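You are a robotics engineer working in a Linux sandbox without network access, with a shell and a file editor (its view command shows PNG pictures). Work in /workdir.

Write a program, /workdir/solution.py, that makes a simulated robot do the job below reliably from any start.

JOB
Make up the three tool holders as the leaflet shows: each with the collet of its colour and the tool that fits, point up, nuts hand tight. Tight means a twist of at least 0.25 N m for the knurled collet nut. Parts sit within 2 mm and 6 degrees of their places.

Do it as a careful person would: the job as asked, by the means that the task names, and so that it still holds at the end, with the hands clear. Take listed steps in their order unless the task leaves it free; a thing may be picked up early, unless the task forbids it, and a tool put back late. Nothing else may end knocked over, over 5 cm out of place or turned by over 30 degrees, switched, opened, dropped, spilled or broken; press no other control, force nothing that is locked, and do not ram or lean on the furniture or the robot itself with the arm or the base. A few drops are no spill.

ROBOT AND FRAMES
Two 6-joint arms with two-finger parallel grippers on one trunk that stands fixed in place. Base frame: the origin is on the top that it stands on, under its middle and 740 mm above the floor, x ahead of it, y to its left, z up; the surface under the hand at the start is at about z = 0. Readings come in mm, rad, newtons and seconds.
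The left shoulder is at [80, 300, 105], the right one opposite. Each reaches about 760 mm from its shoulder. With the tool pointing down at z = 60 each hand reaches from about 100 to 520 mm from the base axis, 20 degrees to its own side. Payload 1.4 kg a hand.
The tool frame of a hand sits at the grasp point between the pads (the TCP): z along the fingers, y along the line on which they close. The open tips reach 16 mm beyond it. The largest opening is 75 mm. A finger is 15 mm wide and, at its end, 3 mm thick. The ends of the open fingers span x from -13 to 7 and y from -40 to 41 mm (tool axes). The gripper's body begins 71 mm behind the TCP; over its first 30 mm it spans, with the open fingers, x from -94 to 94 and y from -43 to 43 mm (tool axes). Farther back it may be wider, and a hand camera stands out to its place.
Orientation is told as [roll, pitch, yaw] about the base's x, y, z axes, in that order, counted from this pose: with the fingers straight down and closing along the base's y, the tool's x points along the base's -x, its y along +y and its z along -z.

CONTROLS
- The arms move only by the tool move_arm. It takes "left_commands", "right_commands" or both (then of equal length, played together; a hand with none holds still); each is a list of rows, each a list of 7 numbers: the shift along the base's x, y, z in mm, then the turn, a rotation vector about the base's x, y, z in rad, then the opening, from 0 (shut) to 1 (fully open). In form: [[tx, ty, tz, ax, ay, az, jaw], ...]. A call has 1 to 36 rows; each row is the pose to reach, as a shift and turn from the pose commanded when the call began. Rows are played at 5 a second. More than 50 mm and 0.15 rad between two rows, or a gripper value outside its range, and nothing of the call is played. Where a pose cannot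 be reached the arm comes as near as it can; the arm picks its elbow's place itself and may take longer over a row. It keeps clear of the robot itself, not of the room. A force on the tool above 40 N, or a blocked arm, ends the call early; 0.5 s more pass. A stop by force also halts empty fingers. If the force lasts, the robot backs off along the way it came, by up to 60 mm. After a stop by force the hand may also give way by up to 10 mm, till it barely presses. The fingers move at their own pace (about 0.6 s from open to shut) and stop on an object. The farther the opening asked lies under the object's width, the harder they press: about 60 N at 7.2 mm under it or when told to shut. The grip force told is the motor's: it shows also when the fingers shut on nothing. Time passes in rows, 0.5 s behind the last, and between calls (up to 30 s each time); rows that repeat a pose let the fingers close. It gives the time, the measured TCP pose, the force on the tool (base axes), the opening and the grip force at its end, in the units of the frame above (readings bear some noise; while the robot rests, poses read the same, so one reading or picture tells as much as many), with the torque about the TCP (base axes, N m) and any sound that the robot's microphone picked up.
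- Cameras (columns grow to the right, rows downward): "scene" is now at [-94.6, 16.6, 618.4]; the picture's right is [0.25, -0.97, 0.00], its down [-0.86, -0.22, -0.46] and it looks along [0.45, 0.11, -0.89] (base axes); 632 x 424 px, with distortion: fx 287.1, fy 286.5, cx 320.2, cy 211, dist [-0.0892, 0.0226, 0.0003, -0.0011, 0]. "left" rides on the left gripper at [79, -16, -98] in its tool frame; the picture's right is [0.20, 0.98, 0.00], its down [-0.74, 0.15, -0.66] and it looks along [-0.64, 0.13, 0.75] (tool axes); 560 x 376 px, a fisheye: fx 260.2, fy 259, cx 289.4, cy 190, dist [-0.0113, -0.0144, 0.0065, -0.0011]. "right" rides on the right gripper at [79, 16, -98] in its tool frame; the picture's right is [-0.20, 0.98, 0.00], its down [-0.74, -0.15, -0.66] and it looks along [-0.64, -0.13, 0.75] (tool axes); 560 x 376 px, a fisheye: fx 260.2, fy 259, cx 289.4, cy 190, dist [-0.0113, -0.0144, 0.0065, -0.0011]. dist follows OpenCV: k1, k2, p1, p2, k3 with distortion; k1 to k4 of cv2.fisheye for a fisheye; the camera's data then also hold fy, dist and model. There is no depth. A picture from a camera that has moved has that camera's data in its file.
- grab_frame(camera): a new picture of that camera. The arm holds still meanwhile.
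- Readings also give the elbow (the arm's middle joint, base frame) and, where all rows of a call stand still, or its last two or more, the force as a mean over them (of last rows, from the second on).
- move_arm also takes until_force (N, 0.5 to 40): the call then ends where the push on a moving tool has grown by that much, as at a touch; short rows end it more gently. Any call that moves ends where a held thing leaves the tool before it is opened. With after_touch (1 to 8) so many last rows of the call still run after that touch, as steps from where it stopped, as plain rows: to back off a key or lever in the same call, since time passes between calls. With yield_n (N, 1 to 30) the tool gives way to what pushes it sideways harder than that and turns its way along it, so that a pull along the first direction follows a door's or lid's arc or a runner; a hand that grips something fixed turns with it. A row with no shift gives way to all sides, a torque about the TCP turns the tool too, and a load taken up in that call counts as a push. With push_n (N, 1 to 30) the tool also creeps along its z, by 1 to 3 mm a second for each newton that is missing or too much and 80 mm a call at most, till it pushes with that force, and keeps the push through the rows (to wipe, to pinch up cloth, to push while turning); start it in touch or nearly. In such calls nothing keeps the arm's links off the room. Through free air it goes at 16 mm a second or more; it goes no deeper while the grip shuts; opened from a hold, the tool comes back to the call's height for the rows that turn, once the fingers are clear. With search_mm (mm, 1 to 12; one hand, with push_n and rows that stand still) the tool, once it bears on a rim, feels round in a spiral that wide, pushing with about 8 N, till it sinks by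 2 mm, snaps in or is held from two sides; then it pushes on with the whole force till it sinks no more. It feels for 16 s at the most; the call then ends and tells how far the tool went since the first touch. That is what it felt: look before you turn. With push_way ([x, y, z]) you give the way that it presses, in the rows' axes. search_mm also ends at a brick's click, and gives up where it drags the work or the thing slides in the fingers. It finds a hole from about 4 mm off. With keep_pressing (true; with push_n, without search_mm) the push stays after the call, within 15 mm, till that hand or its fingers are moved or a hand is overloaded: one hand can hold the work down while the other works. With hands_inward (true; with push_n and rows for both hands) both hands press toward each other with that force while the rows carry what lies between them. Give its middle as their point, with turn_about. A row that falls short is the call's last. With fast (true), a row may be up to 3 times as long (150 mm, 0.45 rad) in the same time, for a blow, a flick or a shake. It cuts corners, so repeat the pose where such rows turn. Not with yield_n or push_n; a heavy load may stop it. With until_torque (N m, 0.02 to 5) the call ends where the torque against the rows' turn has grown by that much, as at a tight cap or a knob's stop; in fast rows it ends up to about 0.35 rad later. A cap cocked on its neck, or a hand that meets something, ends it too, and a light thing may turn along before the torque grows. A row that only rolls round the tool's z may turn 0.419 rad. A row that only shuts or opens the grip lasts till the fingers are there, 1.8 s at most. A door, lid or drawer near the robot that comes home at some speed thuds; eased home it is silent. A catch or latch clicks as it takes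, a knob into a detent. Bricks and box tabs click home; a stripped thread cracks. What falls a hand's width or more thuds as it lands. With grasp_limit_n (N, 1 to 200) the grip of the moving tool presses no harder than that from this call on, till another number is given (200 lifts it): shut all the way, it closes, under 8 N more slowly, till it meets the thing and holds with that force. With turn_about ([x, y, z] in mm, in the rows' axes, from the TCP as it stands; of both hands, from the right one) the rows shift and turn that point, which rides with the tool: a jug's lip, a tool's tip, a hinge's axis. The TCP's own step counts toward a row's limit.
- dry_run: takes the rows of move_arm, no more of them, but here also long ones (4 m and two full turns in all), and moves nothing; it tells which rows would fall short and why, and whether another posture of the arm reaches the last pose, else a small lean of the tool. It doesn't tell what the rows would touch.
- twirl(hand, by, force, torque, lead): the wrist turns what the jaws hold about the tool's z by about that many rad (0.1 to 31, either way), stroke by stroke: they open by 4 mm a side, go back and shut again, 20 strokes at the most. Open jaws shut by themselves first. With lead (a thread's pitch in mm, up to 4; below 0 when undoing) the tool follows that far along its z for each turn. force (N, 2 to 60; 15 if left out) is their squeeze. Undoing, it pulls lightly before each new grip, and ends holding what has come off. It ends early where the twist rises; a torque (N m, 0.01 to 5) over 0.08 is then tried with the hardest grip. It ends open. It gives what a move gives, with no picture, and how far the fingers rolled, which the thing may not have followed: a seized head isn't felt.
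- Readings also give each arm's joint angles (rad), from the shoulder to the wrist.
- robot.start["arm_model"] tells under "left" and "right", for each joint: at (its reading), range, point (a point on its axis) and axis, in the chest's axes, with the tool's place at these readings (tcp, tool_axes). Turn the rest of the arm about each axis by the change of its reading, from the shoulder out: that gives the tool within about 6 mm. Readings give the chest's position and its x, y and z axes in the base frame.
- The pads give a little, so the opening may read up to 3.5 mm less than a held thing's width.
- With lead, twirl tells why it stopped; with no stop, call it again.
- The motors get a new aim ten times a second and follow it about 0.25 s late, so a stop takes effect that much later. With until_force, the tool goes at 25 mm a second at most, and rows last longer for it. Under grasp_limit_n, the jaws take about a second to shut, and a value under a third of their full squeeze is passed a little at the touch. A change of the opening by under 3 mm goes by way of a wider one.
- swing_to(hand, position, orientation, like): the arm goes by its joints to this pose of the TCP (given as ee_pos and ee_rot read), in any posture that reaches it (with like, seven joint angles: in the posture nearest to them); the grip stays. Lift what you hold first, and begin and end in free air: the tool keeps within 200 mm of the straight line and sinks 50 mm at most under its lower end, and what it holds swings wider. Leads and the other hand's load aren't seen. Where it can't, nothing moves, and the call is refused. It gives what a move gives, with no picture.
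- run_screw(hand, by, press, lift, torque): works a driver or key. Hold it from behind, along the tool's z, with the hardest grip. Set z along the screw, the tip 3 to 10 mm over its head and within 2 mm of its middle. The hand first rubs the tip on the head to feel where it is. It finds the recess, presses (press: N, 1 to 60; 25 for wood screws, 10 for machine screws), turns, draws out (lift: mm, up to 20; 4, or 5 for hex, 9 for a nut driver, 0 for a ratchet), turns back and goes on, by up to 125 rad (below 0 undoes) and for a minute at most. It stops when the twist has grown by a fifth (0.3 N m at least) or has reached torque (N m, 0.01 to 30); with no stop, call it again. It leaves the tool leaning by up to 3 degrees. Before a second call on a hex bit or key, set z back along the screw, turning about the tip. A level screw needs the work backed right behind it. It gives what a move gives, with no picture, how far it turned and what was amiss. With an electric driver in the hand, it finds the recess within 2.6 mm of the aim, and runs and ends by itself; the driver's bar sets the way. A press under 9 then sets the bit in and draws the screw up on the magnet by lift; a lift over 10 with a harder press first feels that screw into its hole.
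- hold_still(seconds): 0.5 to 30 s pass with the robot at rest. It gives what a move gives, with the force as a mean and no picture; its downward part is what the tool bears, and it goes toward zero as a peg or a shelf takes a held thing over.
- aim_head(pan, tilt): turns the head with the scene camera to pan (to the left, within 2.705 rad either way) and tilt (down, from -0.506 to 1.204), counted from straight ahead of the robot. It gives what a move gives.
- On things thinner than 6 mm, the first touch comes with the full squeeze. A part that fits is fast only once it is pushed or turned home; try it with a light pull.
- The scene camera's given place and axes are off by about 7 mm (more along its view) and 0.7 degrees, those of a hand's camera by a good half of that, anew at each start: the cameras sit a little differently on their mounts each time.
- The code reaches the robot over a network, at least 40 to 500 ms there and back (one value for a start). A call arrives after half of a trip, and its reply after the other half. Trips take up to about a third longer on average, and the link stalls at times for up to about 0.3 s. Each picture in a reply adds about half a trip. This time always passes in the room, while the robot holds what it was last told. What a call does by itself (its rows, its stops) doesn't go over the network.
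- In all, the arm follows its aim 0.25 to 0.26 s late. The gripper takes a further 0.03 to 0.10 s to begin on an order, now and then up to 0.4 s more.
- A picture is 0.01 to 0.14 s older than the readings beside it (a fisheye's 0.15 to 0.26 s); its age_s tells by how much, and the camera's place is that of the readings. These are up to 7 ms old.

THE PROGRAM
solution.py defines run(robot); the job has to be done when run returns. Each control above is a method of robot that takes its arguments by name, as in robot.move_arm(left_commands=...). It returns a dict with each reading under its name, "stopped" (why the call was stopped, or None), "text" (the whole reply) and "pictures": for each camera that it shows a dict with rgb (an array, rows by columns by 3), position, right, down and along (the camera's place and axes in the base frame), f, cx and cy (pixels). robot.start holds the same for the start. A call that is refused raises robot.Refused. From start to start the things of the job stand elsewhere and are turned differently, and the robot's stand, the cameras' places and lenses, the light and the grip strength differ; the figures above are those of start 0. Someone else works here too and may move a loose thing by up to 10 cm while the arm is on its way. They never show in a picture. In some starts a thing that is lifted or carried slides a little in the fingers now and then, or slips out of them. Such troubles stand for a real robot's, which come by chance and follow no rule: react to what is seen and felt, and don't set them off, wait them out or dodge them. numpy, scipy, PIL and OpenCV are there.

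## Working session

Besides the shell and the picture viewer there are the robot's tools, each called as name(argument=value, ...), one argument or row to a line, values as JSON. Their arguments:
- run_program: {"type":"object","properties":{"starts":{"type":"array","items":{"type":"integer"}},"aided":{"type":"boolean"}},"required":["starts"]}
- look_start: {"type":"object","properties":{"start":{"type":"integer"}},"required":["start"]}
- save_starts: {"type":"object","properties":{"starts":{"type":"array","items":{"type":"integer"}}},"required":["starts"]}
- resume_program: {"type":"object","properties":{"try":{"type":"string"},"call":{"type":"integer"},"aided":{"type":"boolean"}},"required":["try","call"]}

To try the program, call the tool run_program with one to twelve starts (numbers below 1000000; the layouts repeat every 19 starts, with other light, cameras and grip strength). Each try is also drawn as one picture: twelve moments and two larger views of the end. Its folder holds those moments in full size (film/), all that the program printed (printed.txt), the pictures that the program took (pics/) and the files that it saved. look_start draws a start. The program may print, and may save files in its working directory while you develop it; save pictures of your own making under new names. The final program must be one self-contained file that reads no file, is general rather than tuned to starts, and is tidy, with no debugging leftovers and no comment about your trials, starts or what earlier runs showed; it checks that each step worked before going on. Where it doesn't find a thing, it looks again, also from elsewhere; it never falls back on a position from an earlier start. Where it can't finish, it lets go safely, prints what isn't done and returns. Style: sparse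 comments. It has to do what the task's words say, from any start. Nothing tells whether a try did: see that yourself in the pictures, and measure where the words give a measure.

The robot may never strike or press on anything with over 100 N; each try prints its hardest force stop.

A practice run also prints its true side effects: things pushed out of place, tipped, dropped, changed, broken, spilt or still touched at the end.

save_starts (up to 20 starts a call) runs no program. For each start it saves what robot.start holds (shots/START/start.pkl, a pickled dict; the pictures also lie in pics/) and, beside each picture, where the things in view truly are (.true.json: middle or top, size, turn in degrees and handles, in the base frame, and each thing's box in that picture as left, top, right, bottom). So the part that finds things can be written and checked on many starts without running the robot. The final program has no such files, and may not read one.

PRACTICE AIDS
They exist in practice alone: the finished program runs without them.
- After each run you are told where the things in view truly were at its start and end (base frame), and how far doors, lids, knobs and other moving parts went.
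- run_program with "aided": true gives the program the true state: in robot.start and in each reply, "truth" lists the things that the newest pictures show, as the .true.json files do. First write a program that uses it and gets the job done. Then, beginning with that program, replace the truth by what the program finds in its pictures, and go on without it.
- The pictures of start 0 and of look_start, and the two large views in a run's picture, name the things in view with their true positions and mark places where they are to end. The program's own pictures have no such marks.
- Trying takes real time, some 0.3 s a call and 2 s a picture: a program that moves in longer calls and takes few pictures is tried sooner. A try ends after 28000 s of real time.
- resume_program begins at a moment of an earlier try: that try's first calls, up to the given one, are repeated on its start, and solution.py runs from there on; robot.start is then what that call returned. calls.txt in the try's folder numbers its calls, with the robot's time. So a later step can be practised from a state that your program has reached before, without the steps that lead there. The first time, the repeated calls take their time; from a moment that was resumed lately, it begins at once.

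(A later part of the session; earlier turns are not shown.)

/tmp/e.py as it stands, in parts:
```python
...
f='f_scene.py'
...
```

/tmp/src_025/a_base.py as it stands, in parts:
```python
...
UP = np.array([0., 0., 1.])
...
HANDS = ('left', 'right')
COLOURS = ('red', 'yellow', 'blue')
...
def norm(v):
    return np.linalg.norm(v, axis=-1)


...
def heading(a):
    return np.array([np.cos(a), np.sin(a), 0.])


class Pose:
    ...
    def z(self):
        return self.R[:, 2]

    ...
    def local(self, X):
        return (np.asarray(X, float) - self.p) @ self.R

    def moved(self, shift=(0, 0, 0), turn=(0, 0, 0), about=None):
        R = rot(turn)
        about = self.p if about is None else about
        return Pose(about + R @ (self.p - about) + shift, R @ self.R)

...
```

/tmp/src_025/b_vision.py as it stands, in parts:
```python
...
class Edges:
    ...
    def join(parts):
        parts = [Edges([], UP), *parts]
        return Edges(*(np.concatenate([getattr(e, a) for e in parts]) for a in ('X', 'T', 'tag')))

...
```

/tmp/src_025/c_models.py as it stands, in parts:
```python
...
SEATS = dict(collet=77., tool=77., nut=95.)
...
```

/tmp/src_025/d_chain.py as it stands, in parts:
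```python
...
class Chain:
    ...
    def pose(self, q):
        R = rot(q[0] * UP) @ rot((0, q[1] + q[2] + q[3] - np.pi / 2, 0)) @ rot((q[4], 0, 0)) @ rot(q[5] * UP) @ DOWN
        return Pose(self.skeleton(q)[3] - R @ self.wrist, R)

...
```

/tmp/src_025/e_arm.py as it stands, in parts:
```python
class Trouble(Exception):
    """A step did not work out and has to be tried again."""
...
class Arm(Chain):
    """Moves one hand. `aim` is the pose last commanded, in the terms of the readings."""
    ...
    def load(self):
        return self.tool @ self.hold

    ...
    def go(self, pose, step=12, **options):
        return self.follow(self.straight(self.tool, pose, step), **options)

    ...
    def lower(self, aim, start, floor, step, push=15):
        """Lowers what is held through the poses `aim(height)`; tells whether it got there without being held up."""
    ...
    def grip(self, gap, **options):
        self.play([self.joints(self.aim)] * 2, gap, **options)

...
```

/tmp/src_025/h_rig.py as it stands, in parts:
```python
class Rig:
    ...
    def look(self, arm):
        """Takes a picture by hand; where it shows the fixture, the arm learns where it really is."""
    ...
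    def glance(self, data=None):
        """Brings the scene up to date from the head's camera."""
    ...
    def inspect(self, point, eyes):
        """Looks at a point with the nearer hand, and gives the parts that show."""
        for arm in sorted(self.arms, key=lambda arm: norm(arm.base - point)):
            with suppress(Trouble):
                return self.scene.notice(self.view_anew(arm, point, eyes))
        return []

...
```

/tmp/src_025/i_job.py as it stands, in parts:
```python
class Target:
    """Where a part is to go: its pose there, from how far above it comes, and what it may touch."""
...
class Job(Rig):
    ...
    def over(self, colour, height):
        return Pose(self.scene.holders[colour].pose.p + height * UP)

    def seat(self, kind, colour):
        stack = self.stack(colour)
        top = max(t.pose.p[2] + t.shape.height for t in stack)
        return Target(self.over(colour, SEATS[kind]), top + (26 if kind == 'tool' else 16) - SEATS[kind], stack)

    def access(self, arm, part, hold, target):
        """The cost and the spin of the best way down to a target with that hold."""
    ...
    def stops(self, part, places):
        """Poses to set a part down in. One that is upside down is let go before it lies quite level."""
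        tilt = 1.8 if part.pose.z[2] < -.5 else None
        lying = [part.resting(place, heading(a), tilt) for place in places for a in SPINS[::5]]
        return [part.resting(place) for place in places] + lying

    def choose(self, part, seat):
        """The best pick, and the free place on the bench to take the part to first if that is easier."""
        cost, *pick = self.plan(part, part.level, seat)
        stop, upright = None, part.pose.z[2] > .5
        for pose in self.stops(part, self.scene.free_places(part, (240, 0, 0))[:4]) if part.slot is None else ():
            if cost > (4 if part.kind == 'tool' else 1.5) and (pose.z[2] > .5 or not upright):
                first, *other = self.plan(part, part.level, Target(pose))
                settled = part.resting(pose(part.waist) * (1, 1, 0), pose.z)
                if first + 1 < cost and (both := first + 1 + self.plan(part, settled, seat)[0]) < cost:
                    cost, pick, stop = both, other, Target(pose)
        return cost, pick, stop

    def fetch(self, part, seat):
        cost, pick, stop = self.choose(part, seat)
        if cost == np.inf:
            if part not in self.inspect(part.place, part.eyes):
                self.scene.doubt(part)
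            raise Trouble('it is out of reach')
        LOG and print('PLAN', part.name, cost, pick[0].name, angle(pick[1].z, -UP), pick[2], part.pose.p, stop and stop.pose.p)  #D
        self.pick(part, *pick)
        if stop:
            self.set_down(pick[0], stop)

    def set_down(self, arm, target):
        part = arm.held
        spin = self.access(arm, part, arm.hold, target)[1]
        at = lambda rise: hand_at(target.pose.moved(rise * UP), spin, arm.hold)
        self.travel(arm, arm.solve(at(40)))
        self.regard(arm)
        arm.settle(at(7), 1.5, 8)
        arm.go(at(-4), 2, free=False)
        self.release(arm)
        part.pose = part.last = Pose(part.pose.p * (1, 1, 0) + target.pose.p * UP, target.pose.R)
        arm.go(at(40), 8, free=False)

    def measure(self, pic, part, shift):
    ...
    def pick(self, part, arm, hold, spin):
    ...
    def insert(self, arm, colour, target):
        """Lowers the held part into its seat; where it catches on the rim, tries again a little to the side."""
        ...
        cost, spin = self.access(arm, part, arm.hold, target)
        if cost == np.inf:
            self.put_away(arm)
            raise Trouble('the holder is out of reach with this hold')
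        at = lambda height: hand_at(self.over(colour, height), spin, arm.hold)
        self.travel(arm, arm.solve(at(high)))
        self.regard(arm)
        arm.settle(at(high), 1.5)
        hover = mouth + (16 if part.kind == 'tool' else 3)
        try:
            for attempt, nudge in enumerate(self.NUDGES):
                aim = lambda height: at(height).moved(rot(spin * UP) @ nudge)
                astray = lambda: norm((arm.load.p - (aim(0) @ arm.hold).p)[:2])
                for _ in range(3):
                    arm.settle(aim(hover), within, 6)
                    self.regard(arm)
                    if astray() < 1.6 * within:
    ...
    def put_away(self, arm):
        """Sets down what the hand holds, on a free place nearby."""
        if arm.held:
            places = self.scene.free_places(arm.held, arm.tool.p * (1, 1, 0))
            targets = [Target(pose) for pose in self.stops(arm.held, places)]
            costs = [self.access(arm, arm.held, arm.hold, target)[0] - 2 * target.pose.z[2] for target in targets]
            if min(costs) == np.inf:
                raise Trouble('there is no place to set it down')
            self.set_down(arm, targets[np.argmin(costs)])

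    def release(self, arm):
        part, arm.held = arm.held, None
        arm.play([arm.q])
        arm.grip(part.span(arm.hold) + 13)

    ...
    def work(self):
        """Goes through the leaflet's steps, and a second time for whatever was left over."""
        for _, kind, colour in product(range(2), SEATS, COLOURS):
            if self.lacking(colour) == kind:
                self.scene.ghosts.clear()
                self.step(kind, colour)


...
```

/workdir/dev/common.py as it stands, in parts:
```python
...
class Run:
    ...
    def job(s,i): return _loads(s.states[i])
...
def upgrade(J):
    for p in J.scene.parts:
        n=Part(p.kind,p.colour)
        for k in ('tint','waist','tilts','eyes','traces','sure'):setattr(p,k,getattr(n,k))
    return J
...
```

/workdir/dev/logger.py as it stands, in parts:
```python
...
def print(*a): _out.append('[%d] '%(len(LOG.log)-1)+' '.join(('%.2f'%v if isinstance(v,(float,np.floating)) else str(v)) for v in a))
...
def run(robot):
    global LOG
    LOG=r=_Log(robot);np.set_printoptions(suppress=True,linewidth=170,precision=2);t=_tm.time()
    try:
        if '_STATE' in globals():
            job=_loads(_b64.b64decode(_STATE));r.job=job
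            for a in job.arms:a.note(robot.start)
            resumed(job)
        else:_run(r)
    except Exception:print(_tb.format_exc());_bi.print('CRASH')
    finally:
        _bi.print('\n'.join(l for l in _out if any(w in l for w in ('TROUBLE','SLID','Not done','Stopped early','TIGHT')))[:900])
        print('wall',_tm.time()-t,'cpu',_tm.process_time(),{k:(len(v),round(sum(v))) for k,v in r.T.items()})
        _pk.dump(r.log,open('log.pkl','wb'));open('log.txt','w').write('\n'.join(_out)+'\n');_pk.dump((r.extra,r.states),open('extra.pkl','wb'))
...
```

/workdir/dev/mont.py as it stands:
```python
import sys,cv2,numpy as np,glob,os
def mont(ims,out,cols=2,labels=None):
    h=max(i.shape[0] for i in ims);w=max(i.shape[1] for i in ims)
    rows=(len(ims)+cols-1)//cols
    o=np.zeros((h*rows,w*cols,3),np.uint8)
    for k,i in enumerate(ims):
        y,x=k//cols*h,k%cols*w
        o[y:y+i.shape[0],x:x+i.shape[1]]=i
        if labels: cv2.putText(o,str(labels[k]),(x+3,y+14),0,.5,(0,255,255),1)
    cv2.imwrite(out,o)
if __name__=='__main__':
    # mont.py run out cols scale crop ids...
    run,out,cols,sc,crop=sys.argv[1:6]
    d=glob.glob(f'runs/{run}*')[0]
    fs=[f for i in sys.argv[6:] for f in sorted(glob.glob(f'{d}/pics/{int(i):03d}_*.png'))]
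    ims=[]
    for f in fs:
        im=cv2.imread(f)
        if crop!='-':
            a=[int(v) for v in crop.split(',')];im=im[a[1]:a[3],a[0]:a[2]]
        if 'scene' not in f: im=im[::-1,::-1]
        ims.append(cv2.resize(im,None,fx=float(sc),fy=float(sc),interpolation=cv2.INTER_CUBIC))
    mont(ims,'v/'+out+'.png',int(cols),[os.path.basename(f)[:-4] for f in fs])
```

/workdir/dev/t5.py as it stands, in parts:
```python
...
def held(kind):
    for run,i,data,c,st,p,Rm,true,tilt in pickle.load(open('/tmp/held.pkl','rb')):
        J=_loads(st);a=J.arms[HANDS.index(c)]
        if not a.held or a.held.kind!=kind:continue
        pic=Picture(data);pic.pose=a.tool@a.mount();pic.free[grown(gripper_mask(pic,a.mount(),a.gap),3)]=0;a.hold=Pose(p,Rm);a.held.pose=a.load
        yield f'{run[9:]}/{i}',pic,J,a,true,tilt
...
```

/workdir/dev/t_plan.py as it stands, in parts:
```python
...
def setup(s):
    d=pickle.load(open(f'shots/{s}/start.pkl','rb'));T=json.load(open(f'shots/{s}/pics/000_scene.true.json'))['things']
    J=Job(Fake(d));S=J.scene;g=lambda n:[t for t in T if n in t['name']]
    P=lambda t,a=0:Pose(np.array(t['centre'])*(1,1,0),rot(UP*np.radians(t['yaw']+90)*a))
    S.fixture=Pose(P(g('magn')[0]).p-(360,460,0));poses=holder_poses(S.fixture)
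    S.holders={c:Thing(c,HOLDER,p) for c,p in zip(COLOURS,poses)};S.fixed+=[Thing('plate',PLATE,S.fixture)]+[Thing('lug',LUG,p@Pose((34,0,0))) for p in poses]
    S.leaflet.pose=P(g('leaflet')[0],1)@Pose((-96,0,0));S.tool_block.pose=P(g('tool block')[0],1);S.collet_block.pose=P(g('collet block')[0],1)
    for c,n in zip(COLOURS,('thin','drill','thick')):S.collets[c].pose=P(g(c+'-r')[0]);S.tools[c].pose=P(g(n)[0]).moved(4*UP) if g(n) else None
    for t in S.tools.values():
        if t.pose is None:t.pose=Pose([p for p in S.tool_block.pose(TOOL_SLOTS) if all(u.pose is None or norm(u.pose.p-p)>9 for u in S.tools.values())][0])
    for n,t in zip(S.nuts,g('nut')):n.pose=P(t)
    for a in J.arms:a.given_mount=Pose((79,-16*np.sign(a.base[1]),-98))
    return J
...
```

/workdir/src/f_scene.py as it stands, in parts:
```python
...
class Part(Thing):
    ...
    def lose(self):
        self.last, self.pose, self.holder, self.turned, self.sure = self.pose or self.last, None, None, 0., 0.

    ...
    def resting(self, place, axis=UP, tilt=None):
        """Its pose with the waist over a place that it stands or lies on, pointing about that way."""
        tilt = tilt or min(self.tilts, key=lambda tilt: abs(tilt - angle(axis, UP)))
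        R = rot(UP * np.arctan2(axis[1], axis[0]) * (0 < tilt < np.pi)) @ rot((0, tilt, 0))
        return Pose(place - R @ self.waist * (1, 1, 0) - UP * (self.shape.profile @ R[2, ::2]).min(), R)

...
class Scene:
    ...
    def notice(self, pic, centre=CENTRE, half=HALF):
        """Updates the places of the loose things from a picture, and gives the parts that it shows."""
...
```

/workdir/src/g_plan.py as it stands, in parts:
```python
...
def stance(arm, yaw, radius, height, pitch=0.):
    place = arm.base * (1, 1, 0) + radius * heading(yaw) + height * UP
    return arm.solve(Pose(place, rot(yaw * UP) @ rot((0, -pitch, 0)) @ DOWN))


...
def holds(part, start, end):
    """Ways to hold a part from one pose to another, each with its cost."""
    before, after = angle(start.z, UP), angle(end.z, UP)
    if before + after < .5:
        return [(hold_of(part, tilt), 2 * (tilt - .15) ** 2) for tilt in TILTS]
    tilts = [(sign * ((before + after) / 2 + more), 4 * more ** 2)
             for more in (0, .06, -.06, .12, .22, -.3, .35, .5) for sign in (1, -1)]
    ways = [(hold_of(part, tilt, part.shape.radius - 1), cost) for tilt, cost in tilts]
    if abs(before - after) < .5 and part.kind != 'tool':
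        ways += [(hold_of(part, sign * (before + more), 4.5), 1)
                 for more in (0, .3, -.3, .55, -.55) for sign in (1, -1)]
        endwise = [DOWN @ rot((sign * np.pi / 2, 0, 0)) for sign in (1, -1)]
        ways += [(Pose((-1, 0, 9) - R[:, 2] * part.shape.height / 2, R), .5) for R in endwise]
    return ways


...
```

```bash
cd /workdir; python3 - <<'E'
import sys;sys.path.insert(0,'dev');from sub import *
sub('i_job.py','''        return [part.resting(place) for place in places] + lying''','''        return [part.resting(place) for place in places if part.kind != 'tool'] + lying''')
sub('i_job.py','''stop, upright = None, part.pose.z[2] > .5''','''stop, upright = None, part.pose.z[2] > .5 and part.kind != 'tool\'''')
sub('i_job.py','''    def fetch(self, part, seat):
''','''    def fetch(self, part, seat):
        for _ in range(3):
            if part.kind == 'tool' and part.slot is None and part.sure < .6:
                self.inspect(part.place, part.eyes)
''')
sub('i_job.py','''        part.pose = part.last = Pose(part.pose.p * (1, 1, 0) + target.pose.p * UP, target.pose.R)
''','''        part.pose = part.last = Pose(part.pose.p * (1, 1, 0) + target.pose.p * UP, target.pose.R)
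        part.sure = 0.
''')
sub('i_job.py',"(16 if part.kind == 'tool' else 3)","(21 if part.kind == 'tool' else 3)")
sub('i_job.py','''        """Goes through the leaflet's steps, and a second time for whatever was left over."""
        for _, kind, colour in product(range(2), SEATS, COLOURS):''','''        """Goes through the leaflet's steps; what is left over is tried again after its step, and at the end."""
        for kind, colour in product([kind for kind in SEATS for _ in range(2)] + [*SEATS], COLOURS):''')
E
cat > dev/t_map.py <<'E'
__name__='x';exec(open('/workdir/dev/t_plan.py').read())
J=setup(4);S=J.scene;kind=sys.argv[1]
for a in J.arms:a.rest=stance(a,1.5*a.side,370,230,.55);a.views=4
part=dict(tool=S.tools['blue'],collet=S.collets['blue'],nut=S.nuts[0])[kind]
for t in S.parts+[S.collet_block]:t.pose=None
S.tool_block.pose=Pose((0,900,0));S.leaflet.pose=None
for r in (70,85,100,115,130,150,180,300,420,470,520,560,600):
    o=[]
    for h in range(0,360,30):
        a=-.5;part.pose=part.resting(J.arms[1].base*(1,1,0)+r*heading(a),heading(a+np.radians(h)));part.last=part.pose
        o.append(min(J.access(J.arms[1],part,hold,Target(part.level))[0] for hold,c in holds(part,part.pose,part.pose)))
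    print(r,np.round(o,1),flush=True)
E
python3 dev/t_map.py tool > /tmp/p1.txt & python3 dev/t_map.py collet; wait; cat /tmp/p1.txt
```

```text
70 [inf inf inf inf inf 2.7 2.4 2.6 2.6 inf inf inf]
85 [1.3 1.2 1.7 inf 1.6 0.4 0.9 1.7 0.6 2.3 2.3 1.1]
100 [0.4 0.6 0.3 0.9 0.1 0.  0.2 0.4 0.  0.7 0.5 0. ]
115 [0.3 0.3 0.1 0.2 0.  0.  0.  0.2 0.  0.1 0.1 0. ]
130 [0.3 0.  0.1 0.1 0.  0.  0.  0.  0.  0.1 0.1 0. ]
150 [0.  0.  0.1 0.1 0.1 0.  0.  0.  0.1 0.1 0.1 0. ]
180 [0.  0.  0.1 0.1 0.1 0.  0.  0.  0.1 0.1 0.1 0. ]
300 [0.  0.  0.1 0.2 0.1 0.  0.  0.  0.1 0.2 0.1 0. ]
420 [0.  0.  0.1 0.2 0.1 0.  0.  0.  0.1 0.2 0.1 0. ]
470 [0.  0.  0.1 0.2 0.1 0.  0.  0.  0.1 0.2 0.1 0. ]
520 [0.  0.  0.1 0.3 0.1 0.  0.  0.  0.1 0.3 0.1 0. ]
560 [0.  0.  0.2 0.6 0.3 0.  0.  0.  0.3 0.6 0.2 0. ]
600 [inf 0.8 0.9 2.2 0.5 0.3 inf 0.3 0.5 2.2 0.9 0.8]
70 [inf inf inf inf inf inf inf inf inf inf inf 2.4]
85 [inf inf 2.3 2.4 inf 2.4 inf inf inf inf 2.3 2.4]
100 [2.6 2.4 2.2 1.6 2.  2.4 inf inf 2.4 2.3 0.7 0.9]
115 [1.2 2.4 0.9 0.5 0.5 0.5 inf 2.4 0.8 1.2 0.4 0.4]
130 [0.4 0.4 0.5 0.5 0.5 0.4 2.4 2.4 0.5 0.5 0.4 0.4]
150 [0.4 0.4 0.4 0.5 0.5 0.4 0.4 0.4 0.5 0.5 0.4 0.3]
180 [0.4 0.4 0.4 0.5 0.5 0.3 0.4 0.4 0.5 0.5 0.4 0.3]
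300 [0.2 0.3 0.4 0.6 0.4 0.3 0.3 0.3 0.4 0.6 0.4 0.3]
420 [0.2 0.3 0.4 0.6 0.4 0.3 0.3 0.3 0.4 0.6 0.4 0.3]
470 [0.2 0.3 0.4 0.9 0.4 0.3 0.3 0.3 0.4 0.9 0.4 0.3]
520 [0.2 0.4 1.4 2.2 0.9 0.7 0.3 0.7 0.9 2.2 1.4 0.4]
560 [inf 2.9 2.9 inf 3.  inf inf inf 3.  inf 2.9 2.9]
600 [inf inf 4.  inf 4.2 inf inf inf 4.2 inf 4.  inf]
```

```bash
cd /workdir; python3 - <<'E'
import sys;sys.path.insert(0,'dev');from sub import *
sub('g_plan.py','''    if abs(before - after) < .5 and part.kind != 'tool':
''','''    if abs(before - after) < .5 and part.kind == 'tool':
        ways += [(hold @ Pose(by * UP), cost + .5) for hold, cost in ways[:2] for by in (-20, 15, 30)]
    elif abs(before - after) < .5:
''')
E
cat > /tmp/a.py <<'E'
exec(open('/workdir/dev/common.py').read())
import time
for r,i,c in (('025_start130',425,'blue'),('025_start134',201,'yellow')):
    t=time.time();J=upgrade(Run(r).job(i));p=J.scene.tools[c];cost,pick,stop=J.choose(p,J.seat('tool',c));print(r,i,p.place,p.pose.z,cost,stop and stop.pose.p,pick[1] and pick[1].p,time.time()-t,J.scene.tool_block.pose.local(p.pose([0*UP,83*UP])))
E
python3 /tmp/a.py; python3 dev/m.py 025_start130 3 1 - 422 425 428; cat dev/x_slip.py dev/x_drop.py
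```

```text
025_start130 425 [ 188.61 -333.08    5.66] [ 0.4  -0.92 -0.  ] 5.6178540109809845 [ 200.75 -195.94    5.55] [81.2   0.   11.45] 22.75631618499756 [[  8.95 128.07   4.7 ]
 [ 52.44  57.38   4.64]]
025_start134 201 [ 261.06 -202.7     4.56] [-0.11 -0.99 -0.  ] 5.574114278356785 [198.5   32.04   4.55] [ 58.2    0.   -15.91] 22.863638162612915 [[101.67 100.44   3.94]
 [ 65.64  25.66   3.92]]

# practice only: lets parts fall early in their first travel, and leaves out the tightening
_play=Arm.play;_fell=set();_rng=[]
_P=dict(collet=1.,tool=.45,nut=.8)
def _play2(s,path,gap=None,**o):
    if not _rng:_rng.append(np.random.default_rng(int(abs(s.robot.start['left_ee_pos'][2]*1000+s.robot.start['right_ee_pos'][0]*10))+_SEED))
    r=_rng[0]
    if s.held and id(s.held) not in _fell and len(path)>4 and norm(s.pose(path[-1]).p[:2]-s.aim.p[:2])>30:
        _fell.add(id(s.held))
        if r.random()<_P[s.held.kind]:
            part=s.held;n=min(int(r.integers(0,6)),len(path))
            if n:_play(s,path[:n])
            s.held=None;s.grip(part.width+12);s.held=part;print('DROP',part.name,n,s.load.p)
            s.grip(0)
    return _play(s,path,gap,**o)
Arm.play=_play2
Job.tighten=lambda s,nut:s.tight.add(nut.holder)
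_SEED=0

def _run(robot):
    job=Job(robot);job.survey();S=job.scene;rng=np.random.default_rng(int(abs(robot.start['left_ee_pos'][2]*1000+robot.start['right_ee_pos'][0]*10)))
    steps=list(product(SEATS,COLOURS));rng.shuffle(steps)
    for kind,c in steps:
        kind,c=str(kind),str(c)
        try:
            parts=[p for p in S.loose(dict(collet=[S.collets[c]],tool=[S.tools[c]],nut=S.nuts)[kind])]
            if not any(p.pose for p in parts):job.search(parts[0])
            part=job.share(parts,c);t=job.seat(kind,c)
            for _ in range(3):
                if not any(a.held for a in job.arms) and part.pose:
                    with suppress(Trouble):job.fetch(part,t)
            if not any(a.held for a in job.arms):continue
            arm,=[a for a in job.arms if a.held];spin=job.access(arm,part,arm.hold,t)[1]
            q=arm.solve(hand_at(t.pose.moved(t.rise*UP),spin,arm.hold))
            path=arm.paced(Room(S,arm,arm.gap).route(arm.joints(arm.aim),q,25),28)
            path=path[:1+int(rng.random()*.7*len(path))];arm.held=None;arm.play(path);part.pose=arm.load;arm.grip(part.width+16)
            part.lose();part.holder='gone';job.stand_back();job.glance();n0=len(LOG.log)-1
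            name='nut' if kind=='nut' else c+'-r' if kind=='collet' else dict(red='thin',yellow='drill',blue='thick')[c]
            def find():
                T=[t for t in LOG.truth if name in t['name']]
                if kind=='nut':
                    F=np.array([t for t in robot.start['truth'] if 'magn' in t['name']][0]['centre'])*(1,1,0)-(360,460,0)
                    K=[p.pose.p for p in S.nuts if p.pose]+[j.pose.p for j in S.fixed if j.name=='junknut']
                    T=[t for t in T if all(norm((S.fixture(np.array(t['centre'])-F)-k)[:2])>15 for k in K)]
                return T[0] if T else None
            F=np.array([t for t in robot.start['truth'] if 'magn' in t['name']][0]['centre'])*(1,1,0)-(360,460,0)
            T=find()
            with suppress(Trouble):job.view(arm,part.last.p*(1,1,0)+15*UP)
            T=find() or T
            if T:
                p=S.fixture(np.array(T['centre'])-F);eyes=[];a=min(job.arms,key=lambda a:norm(a.base-p))
                for _ in range(2):
                    with suppress(Trouble):eyes.append(job.view(a,p+rng.normal(size=3)*(10,10,0),lambda q,eye:sum(ramp(norm(eye-e),150,0) for e in eyes)).pose.p)
                r=45 if kind=='tool' else 22
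                S.fixed.append(Thing('junk'+kind,Lathe([(r,0),(r,12 if kind=='tool' else 30)],[],[]),Pose(p*(1,1,0))))
            LOG.extra.append((kind,c,n0,len(LOG.log)-1,part.last.p,T,F))
        except Trouble as e:print('TROUBLE',kind,c,e)
```

View /workdir/v/m.png

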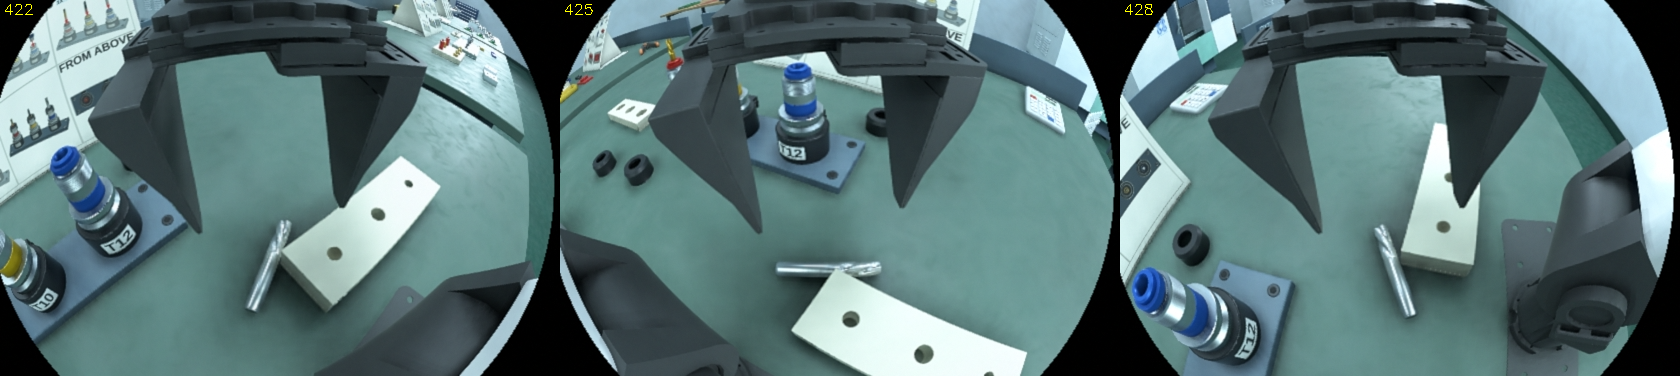

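```bash
cd /workdir; python3 - <<'E'
import sys;sys.path.insert(0,'dev');from sub import *
sub('i_job.py','''"""Sets down what the hand holds, on a free place nearby."""''','''"""Sets down what the hand holds: on a free place nearby or, failing that, on whatever is below."""''')
sub('i_job.py','''            if min(costs) == np.inf:
                raise Trouble('there is no place to set it down')
            self.set_down(arm, targets[np.argmin(costs)])
''','''            if min(costs) < np.inf:
                with suppress(Trouble):
                    self.set_down(arm, targets[np.argmin(costs)])
        if part := arm.held:
            hand, start = arm.tool, arm.load.p[2]
            arm.lower(lambda height: hand.moved((height - start) * UP), start, 0, 6)
            self.release(arm)
            part.lose()
            arm.go(hand, 8, free=False)
''')
sub('/workdir/dev/logger.py',"print('wall',_tm.time()-t,","print('wall',_tm.time()-t,'rss',__import__('resource').getrusage(0).ru_maxrss//1000,")
sub('/workdir/dev/logger.py',"_bi.print('\\n'.join(l for l in _out if any(w in l for w in ('TROUBLE','SLID','Not done','Stopped early','TIGHT')))[:900])","_bi.print('\\n'.join(l for l in _out if any(w in l for w in ('Not done','Stopped early')))[:400])")
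open('dev/x_slip.py','w').write('''
# practice only: lets parts fall in their first travel, and leaves out the tightening
_play=Arm.play;_fell=set();_rng=[]
_P=dict(collet=.6,tool=.8,nut=.6)
def _play2(s,path,gap=None,**o):
    if not _rng:_rng.append(np.random.default_rng(int(abs(s.robot.start['left_ee_pos'][2]*1000+s.robot.start['right_ee_pos'][0]*10))))
    r=_rng[0]
    if s.held and id(s.held) not in _fell and len(path)>4 and norm(s.pose(path[-1]).p[:2]-s.aim.p[:2])>30:
        _fell.add(id(s.held))
        if r.random()<_P[s.held.kind]:
            part=s.held;n=min(int(r.choice([0,1,1,1,2,2,3,4,6])),len(path))
            if n:_play(s,path[:n])
            s.held=None;s.grip(part.width+12);s.held=part;print('DROP',part.name,n,s.load.p)
            s.grip(0)
    return _play(s,path,gap,**o)
Arm.play=_play2
Job.tighten=lambda s,nut:None
''')
E
python3 dev/t_plan.py 4 6 16; (python3 dev/t_cases.py collet | tail -n 1) & python3 dev/t_cases.py tool | tail -n 12; wait;  dev/build.sh dev/x_slip.py; cat dev/smoke.py | head -30
```

```text
022_start15:253:tool:red r MISS 37 0 []
022_start16:347:tool:blue r FALSE [ 317. -455.    6.] t90 m1.22 [  0.48   0.74   0.9  119.05  52.52] [([306.0, -467.0, 6.0], 90)]
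022_start16:347:tool:blue r MISS 6 90 ('m1.20', [0.56, 0.64, 0.93, 116.0, 68.73])
022_start16:355:tool:blue r MISS 6 90 ('m0.74', [0.58, 0.27, 0.94, 116.01, 61.73])
022_start2:231:tool:red r MISS 30 90 []
022_start4:383:tool:blue r MISS 42 0 ('m1.07', [0.3, 0.76, 0.92, 14.81, 32.78])
022_start4:386:tool:blue r MISS 42 0 ('m0.75', [0.36, 0.39, 0.93, 8.41, 39.26])
022_start4:389:tool:blue r MISS 42 0 []
022_start4:392:tool:blue r MISS 42 0 []
022_start6:346:tool:blue r MISS 6 90 ('m0.83', [0.24, 0.58, 0.96, 63.91, 29.3])
022_start6:354:tool:blue r MISS 6 90 ('m0.82', [0.36, 0.56, 0.97, 66.42, 40.85])
[[0, 0, 0], [49, 17, 6]] 0.4746111300256517
[[40, 14, 3], [63, 1, 0]] 0.6171339011389362
# replays the vision steps of a logged try through the current code, to catch crashes
exec(open('/workdir/dev/common.py').read())
class Flutes:pass
R=Run('019_start28')
for i in (34,36,150,152,273,275):
    if R.L[i][0]!='grab_frame' or R.L[i][1]['camera']=='scene':continue
    pic,J,a=R.pic(i)
    if a.held:
        J.look=lambda arm:pic;h=a.hold.p;J.regard(a);print(i,a.held.name,a.hold.p-h)
        if a.held.kind=='tool':
            for d in (1,8):h=a.hold;J.touch(a,a.load.p[2]-d);print((h.inv()@a.hold).p,angle(h.z,a.hold.z))Traceback (most recent call last):
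  File "/workdir/dev/t_plan.py", line 47, in <module>
    if not any(a.held for a in J.arms):J.fetch(part,J.seat(kind,c))
                                       ~~~~~~~^^^^^^^^^^^^^^^^^^^^^
  File "src/i_job.py", line 77, in fetch
    self.inspect(part.place, part.eyes)
    ~~~~~~~~~~~~^^^^^^^^^^^^^^^^^^^^^^^
  File "src/h_rig.py", line 74, in inspect
    return self.scene.notice(self.view_anew(arm, point, eyes))
                             ~~~~~~~~~~~~~~^^^^^^^^^^^^^^^^^^
  File "src/h_rig.py", line 67, in view_anew
    eyes.append(pic.pose.p)
                ^^^^^^^^
AttributeError: type object 'P' has no attribute 'pose'
```

```bash
cd /workdir; sed -i "s/    for n,t in zip(S.nuts,g('nut')):n.pose=P(t)/&\n    for t in S.tools.values():t.slot=0/" dev/t_plan.py; python3 dev/t_plan.py 4 6 16
```

```text
4 r.20:.0 l.50:.0 r.20:.0 r.35:.1 r.35:.0 r.35:.0 l.35:.0 [r.20 2.7] r.20:1.2 [r.00 2.8] r.35:.1 [r.00 2.8] 17
6 r.20:.0 r.35:.0 r.20:.1 r.35:.1 r.35:.0 r.35:.0 r.20:.0 [r.00 2.8] l.80:1.0 (1.4) [r.00 2.8] r.35:.0 [r.00 2.8] 19
16 r.20:.1 r.20:.0 r.72:.0 r.35:.1 r.20:.3 (0.6) r.35:.1 r.35:.0 [r.20 2.8] r.35:.0 [r.00 2.8] r.35:.0 [r.00 2.8] 13
```

run_program(
  starts=[138,139,140,141,142,143,144,145,146,147,148,149],
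  aided=true,
)

```text
start 138: the program ran to its end; ended at 1015 s after 539 calls; force stops 0; side effects: none; picture: runs/026_start138/film.png
truly, at the start (base frame, mm): red-ringed collet middle [434.0, -99.0, 17.0], turned 179.0 degrees; thin end mill middle [327.0, -430.0, 37.0], turned -64.0 degrees; yellow-ringed collet middle [97.0, 130.0, 17.0], turned -161.0 degrees; spotting drill middle [278.0, -329.0, 41.0], turned -64.0 degrees; blue-ringed collet middle [337.0, 305.0, 17.0], turned 10.0 degrees; thick end mill middle [303.0, -380.0, 46.0], turned -64.0 degrees; knurled collet nut middle [437.0, 271.0, 11.0], turned -74.0 degrees; knurled collet nut middle [184.0, -60.0, 11.0], turned 169.0 degrees; knurled collet nut middle [511.0, -363.0, 11.0], turned 106.0 degrees; tool block middle [303.0, -380.0, 13.0], turned -64.0 degrees; collet block middle [285.0, 190.0, 9.0], turned -90.0 degrees; magnifying glass middle [670.0, 360.0, 9.0], turned -70.0 degrees; leaflet middle [591.0, -6.0, 133.0], turned -98.0 degrees; calculator middle [670.0, -580.0, 10.0], turned -102.0 degrees
truly, at the end (base frame, mm): red-ringed collet middle [310.0, 0.0, 94.0], turned -68.0 degrees; thin end mill middle [310.0, 0.0, 110.0], turned 24.0 degrees; yellow-ringed collet middle [310.0, -100.0, 94.0], turned -139.0 degrees; spotting drill middle [309.0, -100.0, 114.0], turned -17.0 degrees; blue-ringed collet middle [310.0, -200.0, 94.0], turned -75.0 degrees; thick end mill middle [309.0, -200.0, 119.0], turned -16.0 degrees; knurled collet nut middle [310.0, 0.0, 106.0], turned -121.0 degrees; knurled collet nut middle [310.0, -100.0, 106.0], turned 132.0 degrees; knurled collet nut middle [310.0, -200.0, 106.0], turned 132.0 degrees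; tool block middle [303.0, -380.0, 13.0], turned -64.0 degrees

start 139: the simulator could not run this start; take another

start 140: the program ran to its end; ended at 1294 s after 649 calls; force stops 0; side effects: none; picture: runs/026_start140/film.png
truly, at the start (base frame, mm): red-ringed collet middle [356.0, -169.0, 17.0], turned -76.0 degrees; thin end mill middle [124.0, -500.0, 37.0], turned -115.0 degrees; yellow-ringed collet middle [361.0, -81.0, 17.0], turned -119.0 degrees; blue-ringed collet middle [111.0, 48.0, 17.0], turned 50.0 degrees; thick end mill middle [148.0, -449.0, 46.0], turned -115.0 degrees; knurled collet nut middle [75.0, 157.0, 11.0], turned 131.0 degrees; knurled collet nut middle [129.0, -30.0, 11.0], turned -125.0 degrees; knurled collet nut middle [153.0, -181.0, 11.0], turned -113.0 degrees; collet block middle [235.0, 140.0, 9.0], turned -90.0 degrees; magnifying glass middle [620.0, 310.0, 9.0], turned -70.0 degrees; leaflet middle [545.0, -63.0, 133.0], turned -104.0 degrees; tool block middle [148.0, -449.0, 13.0], turned -115.0 degrees; calculator middle [620.0, -630.0, 10.0], turned -102.0 degrees
truly, at the end (base frame, mm): red-ringed collet middle [260.0, -50.0, 94.0], turned -15.0 degrees; thin end mill middle [260.0, -50.0, 110.0], turned -43.0 degrees; yellow-ringed collet middle [260.0, -150.0, 94.0], turned -150.0 degrees; spotting drill middle [259.0, -151.0, 114.0], turned -75.0 degrees; blue-ringed collet middle [260.0, -250.0, 94.0], turned 162.0 degrees; thick end mill middle [260.0, -250.0, 119.0], turned -79.0 degrees; knurled collet nut middle [260.0, -50.0, 106.0], turned 87.0 degrees; knurled collet nut middle [260.0, -150.0, 106.0], turned -160.0 degrees; knurled collet nut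 middle [260.0, -250.0, 106.0], turned -94.0 degrees; tool block middle [148.0, -449.0, 13.0], turned -115.0 degrees

start 141: the program did not end by itself; ended at 598 s after 283 calls; force stops 0; side effects: none; picture: runs/026_start141/film.png
truly, at the start (base frame, mm): red-ringed collet middle [394.0, 102.0, 17.0], turned -128.0 degrees; yellow-ringed collet middle [182.0, -132.0, 17.0], turned 129.0 degrees; spotting drill middle [164.0, -319.0, 41.0], turned -78.0 degrees; blue-ringed collet middle [379.0, 204.0, 17.0], turned -121.0 degrees; knurled collet nut middle [386.0, 330.0, 11.0], turned 38.0 degrees; knurled collet nut middle [162.0, 141.0, 11.0], turned 52.0 degrees; knurled collet nut middle [444.0, -359.0, 11.0], turned 10.0 degrees; collet block middle [285.0, 190.0, 9.0], turned -90.0 degrees; tool block middle [175.0, -374.0, 13.0], turned -78.0 degrees; magnifying glass middle [670.0, 360.0, 9.0], turned -70.0 degrees; leaflet middle [633.0, -38.0, 133.0], turned -93.0 degrees; calculator middle [670.0, -580.0, 10.0], turned -102.0 degrees
truly, at the end (base frame, mm): red-ringed collet middle [310.0, 0.0, 94.0], turned -138.0 degrees; thin end mill middle [177.0, -403.0, 30.0], turned -154.0 degrees; yellow-ringed collet middle [310.0, -100.0, 94.0], turned -8.0 degrees; spotting drill middle [310.0, -100.0, 114.0], turned -18.0 degrees; blue-ringed collet middle [310.0, -200.0, 94.0], turned -169.0 degrees; thick end mill middle [177.0, -374.0, 46.0], turned -77.0 degrees; knurled collet nut middle [386.0, 330.0, 11.0], turned 38.0 degrees; knurled collet nut middle [162.0, 141.0, 11.0], turned 52.0 degrees; knurled collet nut middle [444.0, -359.0, 11.0], turned 10.0 degrees; collet block middle [285.0, 190.0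, 9.0], turned -90.0 degrees; leaflet middle [633.0, -38.0, 133.0], turned -93.0 degrees; tool block middle [177.0, -374.0, 13.0], turned -77.0 degrees

start 142: the simulator could not run this start; take another

start 143: the simulator could not run this start; take another

start 144: the program ran to its end; ended at 801 s after 466 calls; force stops 0; side effects: none; picture: runs/026_start144/film.png
truly, at the start (base frame, mm): red-ringed collet middle [411.0, -169.0, 17.0], turned 171.0 degrees; yellow-ringed collet middle [217.0, 76.0, 17.0], turned 168.0 degrees; spotting drill middle [223.0, -302.0, 41.0], turned -112.0 degrees; blue-ringed collet middle [390.0, 297.0, 17.0], turned 31.0 degrees; thick end mill middle [202.0, -354.0, 46.0], turned -112.0 degrees; knurled collet nut middle [207.0, -31.0, 11.0], turned 80.0 degrees; knurled collet nut middle [403.0, -51.0, 11.0], turned -80.0 degrees; knurled collet nut middle [165.0, -104.0, 11.0], turned 158.0 degrees; collet block middle [285.0, 190.0, 9.0], turned -90.0 degrees; tool block middle [202.0, -354.0, 13.0], turned -112.0 degrees; magnifying glass middle [670.0, 360.0, 9.0], turned -70.0 degrees; leaflet middle [657.0, -118.0, 133.0], turned -97.0 degrees; calculator middle [670.0, -580.0, 10.0], turned -102.0 degrees
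truly, at the end (base frame, mm): red-ringed collet middle [310.0, 0.0, 94.0], turned -23.0 degrees; thin end mill middle [310.0, 0.0, 110.0], turned -1.0 degrees; yellow-ringed collet middle [310.0, -100.0, 94.0], turned 145.0 degrees; spotting drill middle [310.0, -100.0, 114.0], turned -59.0 degrees; blue-ringed collet middle [310.0, -200.0, 94.0], turned -15.0 degrees; thick end mill middle [310.0, -200.0, 119.0], turned -35.0 degrees; knurled collet nut middle [310.0, 0.0, 106.0], turned 91.0 degrees; knurled collet nut middle [310.0, -100.0, 106.0], turned -105.0 degrees; knurled collet nut middle [310.0, -200.0, 106.0], turned 101.0 degrees; tool block middle [202.0, -354.0, 13.0], turned -112.0 degrees

start 145: the simulator could not run this start; take another

start 146: the program did not end by itself; ended at 1554 s after 643 calls; force stops 0; side effects: th nut1 is still touched; picture: runs/026_start146/film.png
truly, at the start (base frame, mm): red-ringed collet middle [387.0, -148.0, 17.0], turned -98.0 degrees; thin end mill middle [189.0, -529.0, 37.0], turned -91.0 degrees; yellow-ringed collet middle [113.0, -82.0, 17.0], turned -24.0 degrees; blue-ringed collet middle [342.0, -71.0, 17.0], turned 111.0 degrees; thick end mill middle [190.0, -473.0, 46.0], turned -91.0 degrees; knurled collet nut middle [468.0, 129.0, 11.0], turned -39.0 degrees; knurled collet nut middle [278.0, 294.0, 11.0], turned -43.0 degrees; knurled collet nut middle [158.0, -211.0, 11.0], turned 154.0 degrees; leaflet middle [592.0, -150.0, 133.0], turned -89.0 degrees; collet block middle [235.0, 140.0, 9.0], turned -90.0 degrees; magnifying glass middle [620.0, 310.0, 9.0], turned -70.0 degrees; tool block middle [190.0, -473.0, 13.0], turned -91.0 degrees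; calculator middle [620.0, -630.0, 10.0], turned -102.0 degrees
truly, at the end (base frame, mm): red-ringed collet middle [260.0, -50.0, 94.0], turned 88.0 degrees; thin end mill middle [260.0, -50.0, 110.0], turned 18.0 degrees; yellow-ringed collet middle [260.0, -150.0, 94.0], turned -67.0 degrees; spotting drill middle [260.0, -150.0, 114.0], turned 3.0 degrees; blue-ringed collet middle [260.0, -250.0, 94.0], turned -60.0 degrees; thick end mill middle [173.0, -367.0, 6.0], turned -105.0 degrees; knurled collet nut middle [261.0, -150.0, 111.0], turned -74.0 degrees; knurled collet nut middle [260.0, -50.0, 106.0], turned -127.0 degrees; knurled collet nut middle [158.0, -211.0, 11.0], turned 154.0 degrees; collet block middle [235.0, 140.0, 9.0], turned -90.0 degrees; tool block middle [193.0, -470.0, 13.0], turned -91.0 degrees; leaflet middle [592.0, -150.0, 133.0], turned -89.0 degrees

start 147: the program did not end by itself; ended at 556 s after 358 calls; force stops 0; side effects: none; picture: runs/026_start147/film.png
truly, at the start (base frame, mm): red-ringed collet middle [371.0, 163.0, 17.0], turned 30.0 degrees; thin end mill middle [375.0, -537.0, 37.0], turned -53.0 degrees; yellow-ringed collet middle [130.0, 33.0, 17.0], turned -121.0 degrees; spotting drill middle [308.0, -447.0, 41.0], turned -53.0 degrees; blue-ringed collet middle [462.0, -70.0, 17.0], turned 73.0 degrees; thick end mill middle [341.0, -492.0, 46.0], turned -53.0 degrees; knurled collet nut middle [424.0, -145.0, 11.0], turned -31.0 degrees; knurled collet nut middle [394.0, 74.0, 11.0], turned -128.0 degrees; knurled collet nut middle [154.0, -190.0, 11.0], turned 149.0 degrees; tool block middle [341.0, -492.0, 13.0], turned -53.0 degrees; collet block middle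 [285.0, 140.0, 9.0], turned -90.0 degrees; magnifying glass middle [670.0, 310.0, 9.0], turned -70.0 degrees; leaflet middle [625.0, -64.0, 133.0], turned -95.0 degrees
truly, at the end (base frame, mm): red-ringed collet middle [309.0, -50.0, 94.0], turned 1.0 degrees; thin end mill middle [310.0, -50.0, 110.0], turned 25.0 degrees; yellow-ringed collet middle [310.0, -150.0, 94.0], turned -78.0 degrees; spotting drill middle [310.0, -150.0, 114.0], turned 3.0 degrees; blue-ringed collet middle [310.0, -250.0, 94.0], turned 90.0 degrees; thick end mill middle [610.0, -311.0, 6.0], turned -153.0 degrees; knurled collet nut middle [424.0, -145.0, 11.0], turned -31.0 degrees; knurled collet nut middle [394.0, 74.0, 11.0], turned -128.0 degrees; knurled collet nut middle [154.0, -190.0, 11.0], turned 149.0 degrees; collet block middle [285.0, 140.0, 9.0], turned -90.0 degrees; leaflet middle [625.0, -64.0, 133.0], turned -95.0 degrees; reject tray middle [285.0, 1000.0, 13.0], turned -90.0 degrees

start 148: the program did not end by itself; ended at 898 s after 448 calls; force stops 0; side effects: none; picture: runs/026_start148/film.png
truly, at the start (base frame, mm): red-ringed collet middle [393.0, -179.0, 17.0], turned -168.0 degrees; yellow-ringed collet middle [375.0, 207.0, 17.0], turned 29.0 degrees; spotting drill middle [158.0, -282.0, 41.0], turned -64.0 degrees; blue-ringed collet middle [460.0, 270.0, 17.0], turned -16.0 degrees; thick end mill middle [182.0, -332.0, 46.0], turned -64.0 degrees; knurled collet nut middle [406.0, -90.0, 11.0], turned 48.0 degrees; knurled collet nut middle [218.0, -94.0, 11.0], turned 149.0 degrees; knurled collet nut middle [401.0, -435.0, 11.0], turned -43.0 degrees; collet block middle [285.0, 190.0, 9.0], turned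 -90.0 degrees; tool block middle [182.0, -332.0, 13.0], turned -64.0 degrees; leaflet middle [623.0, -149.0, 133.0], turned -78.0 degrees; magnifying glass middle [670.0, 360.0, 9.0], turned -70.0 degrees; calculator middle [670.0, -580.0, 10.0], turned -102.0 degrees
truly, at the end (base frame, mm): red-ringed collet middle [310.0, 0.0, 94.0], turned -120.0 degrees; thin end mill middle [309.0, 0.0, 110.0], turned 38.0 degrees; yellow-ringed collet middle [310.0, -100.0, 94.0], turned -91.0 degrees; spotting drill middle [310.0, -100.0, 114.0], turned -16.0 degrees; blue-ringed collet middle [310.0, -200.0, 94.0], turned -121.0 degrees; thick end mill middle [201.0, -143.0, 6.0], turned 128.0 degrees; knurled collet nut middle [406.0, -90.0, 11.0], turned 48.0 degrees; knurled collet nut middle [218.0, -94.0, 11.0], turned 149.0 degrees; knurled collet nut middle [401.0, -435.0, 11.0], turned -43.0 degrees; tool block middle [182.0, -332.0, 13.0], turned -64.0 degrees; collet block middle [285.0, 190.0, 9.0], turned -90.0 degrees; leaflet middle [623.0, -149.0, 133.0], turned -78.0 degrees

start 149: the program ran to its end; ended at 1256 s after 553 calls; force stops 0; side effects: none; picture: runs/026_start149/film.png
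truly, at the start (base frame, mm): red-ringed collet middle [426.0, -172.0, 17.0], turned -149.0 degrees; thin end mill middle [142.0, -480.0, 37.0], turned -97.0 degrees; yellow-ringed collet middle [438.0, -49.0, 17.0], turned -155.0 degrees; blue-ringed collet middle [538.0, 57.0, 17.0], turned -25.0 degrees; thick end mill middle [149.0, -424.0, 46.0], turned -97.0 degrees; knurled collet nut middle [167.0, 40.0, 11.0], turned -83.0 degrees; knurled collet nut middle [191.0, -56.0, 11.0], turned 77.0 degrees; knurled collet nut middle [400.0, -315.0, 11.0], turned -109.0 degrees; collet block middle [285.0, 140.0, 9.0], turned -90.0 degrees; leaflet middle [601.0, -208.0, 133.0], turned -99.0 degrees; tool block middle [149.0, -424.0, 13.0], turned -97.0 degrees; magnifying glass middle [670.0, 310.0, 9.0], turned -70.0 degrees
truly, at the end (base frame, mm): red-ringed collet middle [310.0, -50.0, 94.0], turned -60.0 degrees; thin end mill middle [310.0, -51.0, 110.0], turned 22.0 degrees; yellow-ringed collet middle [310.0, -150.0, 94.0], turned -72.0 degrees; spotting drill middle [310.0, -150.0, 114.0], turned -56.0 degrees; blue-ringed collet middle [310.0, -250.0, 94.0], turned -89.0 degrees; thick end mill middle [310.0, -250.0, 119.0], turned -1.0 degrees; knurled collet nut middle [310.0, -50.0, 106.0], turned -46.0 degrees; knurled collet nut middle [310.0, -150.0, 106.0], turned 52.0 degrees; knurled collet nut middle [310.0, -250.0, 106.0], turned -123.0 degrees; tool block middle [149.0, -424.0, 13.0], turned -97.0 degrees
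```

```bash
cd /workdir; wc -c runs/026_start139/printed.txt; ls runs/026_start139/pics runs/026_start14{2,3,5}/pics | wc -l; cat > /tmp/a.py <<'E'
import resource,tracemalloc,time
rss=lambda:resource.getrusage(0).ru_maxrss//1000
exec(open('/workdir/dev/common.py').read())
print('import',rss())
R=Run('026_start144');print('loaded',rss())
tracemalloc.start()
def peak(name,f):
    tracemalloc.reset_peak();t=time.time();o=f();print(name,tracemalloc.get_traced_memory()[1]//10**6,rss(),round(time.time()-t,1));return o
class Fake:
    def __init__(s,st):s.start=st
J=Job(Fake(R.L[0][2]));peak('glance0',lambda:J.glance(R.L[0][2]['pictures']['scene']));print(J.scene.fixture.p)
for i in [i for i,(n,k,o) in enumerate(R.L) if n=='grab_frame'][:75:5]:
    J=R.job(i-1);c=R.L[i][1]['camera']
    class Rb:
        def grab_frame(s,camera):return R.L[i][2]
    J.robot=Rb()
    for a in J.arms:a.robot=J.robot
    if c=='scene':peak('glance',J.glance)
    else:
        pic=peak('look',lambda:J.look(J.arms[HANDS.index(c)]));print(pic.pose.p);peak(' notice',lambda:J.scene.notice(pic))
E
python3 /tmp/a.py | xargs -d '\n' -n 6
```

```text
0 runs/026_start139/printed.txt
941
import 96 loaded 344 glance0 87 441 5.3 [313.61 -97.41  -0.  ] look 464 817 1.0 [215.6   71.73 229.6 ]
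 notice 71 817 1.6 look 51 817 0.3 [ 206.95 -348.04  147.35]  notice 69 817 2.2 look 43 817 0.3 [ 350.97 -248.56  149.2 ]
 notice 69 817 2.3 look 33 817 0.2 [ 300.5  -208.56  180.81]  notice 69 817 3.1 look 33 817 0.2 [ 331.73 -211.85  166.73]
 notice 69 817 1.4 look 32 817 0.2 [169.33 -95.36  60.59]  notice 172 817 5.5 look 33 817 0.2 [282.36   5.33 253.83]
 notice 69 817 1.9 look 33 817 0.2 [177.44 -14.47 106.9 ]  notice 70 817 2.1 glance 105 817 2.8 look 41 817 0.2
[233.17 -89.44 169.35]  notice 63 817 1.4 look 33 817 0.2 [  69.02 -390.08  121.56]  notice 202 817 2.7 look 33 817 0.2
[ 161.86 -333.53  202.61]  notice 200 817 3.9 look 33 817 0.1 [ 161.91 -297.85  142.08]  notice 309 817 3.5 look 33 817 0.2
[230.21 -71.96 246.09]  notice 63 817 1.5 look 33 817 0.2 [ 151.68 -229.52  144.6 ]  notice 220 817 3.0
```

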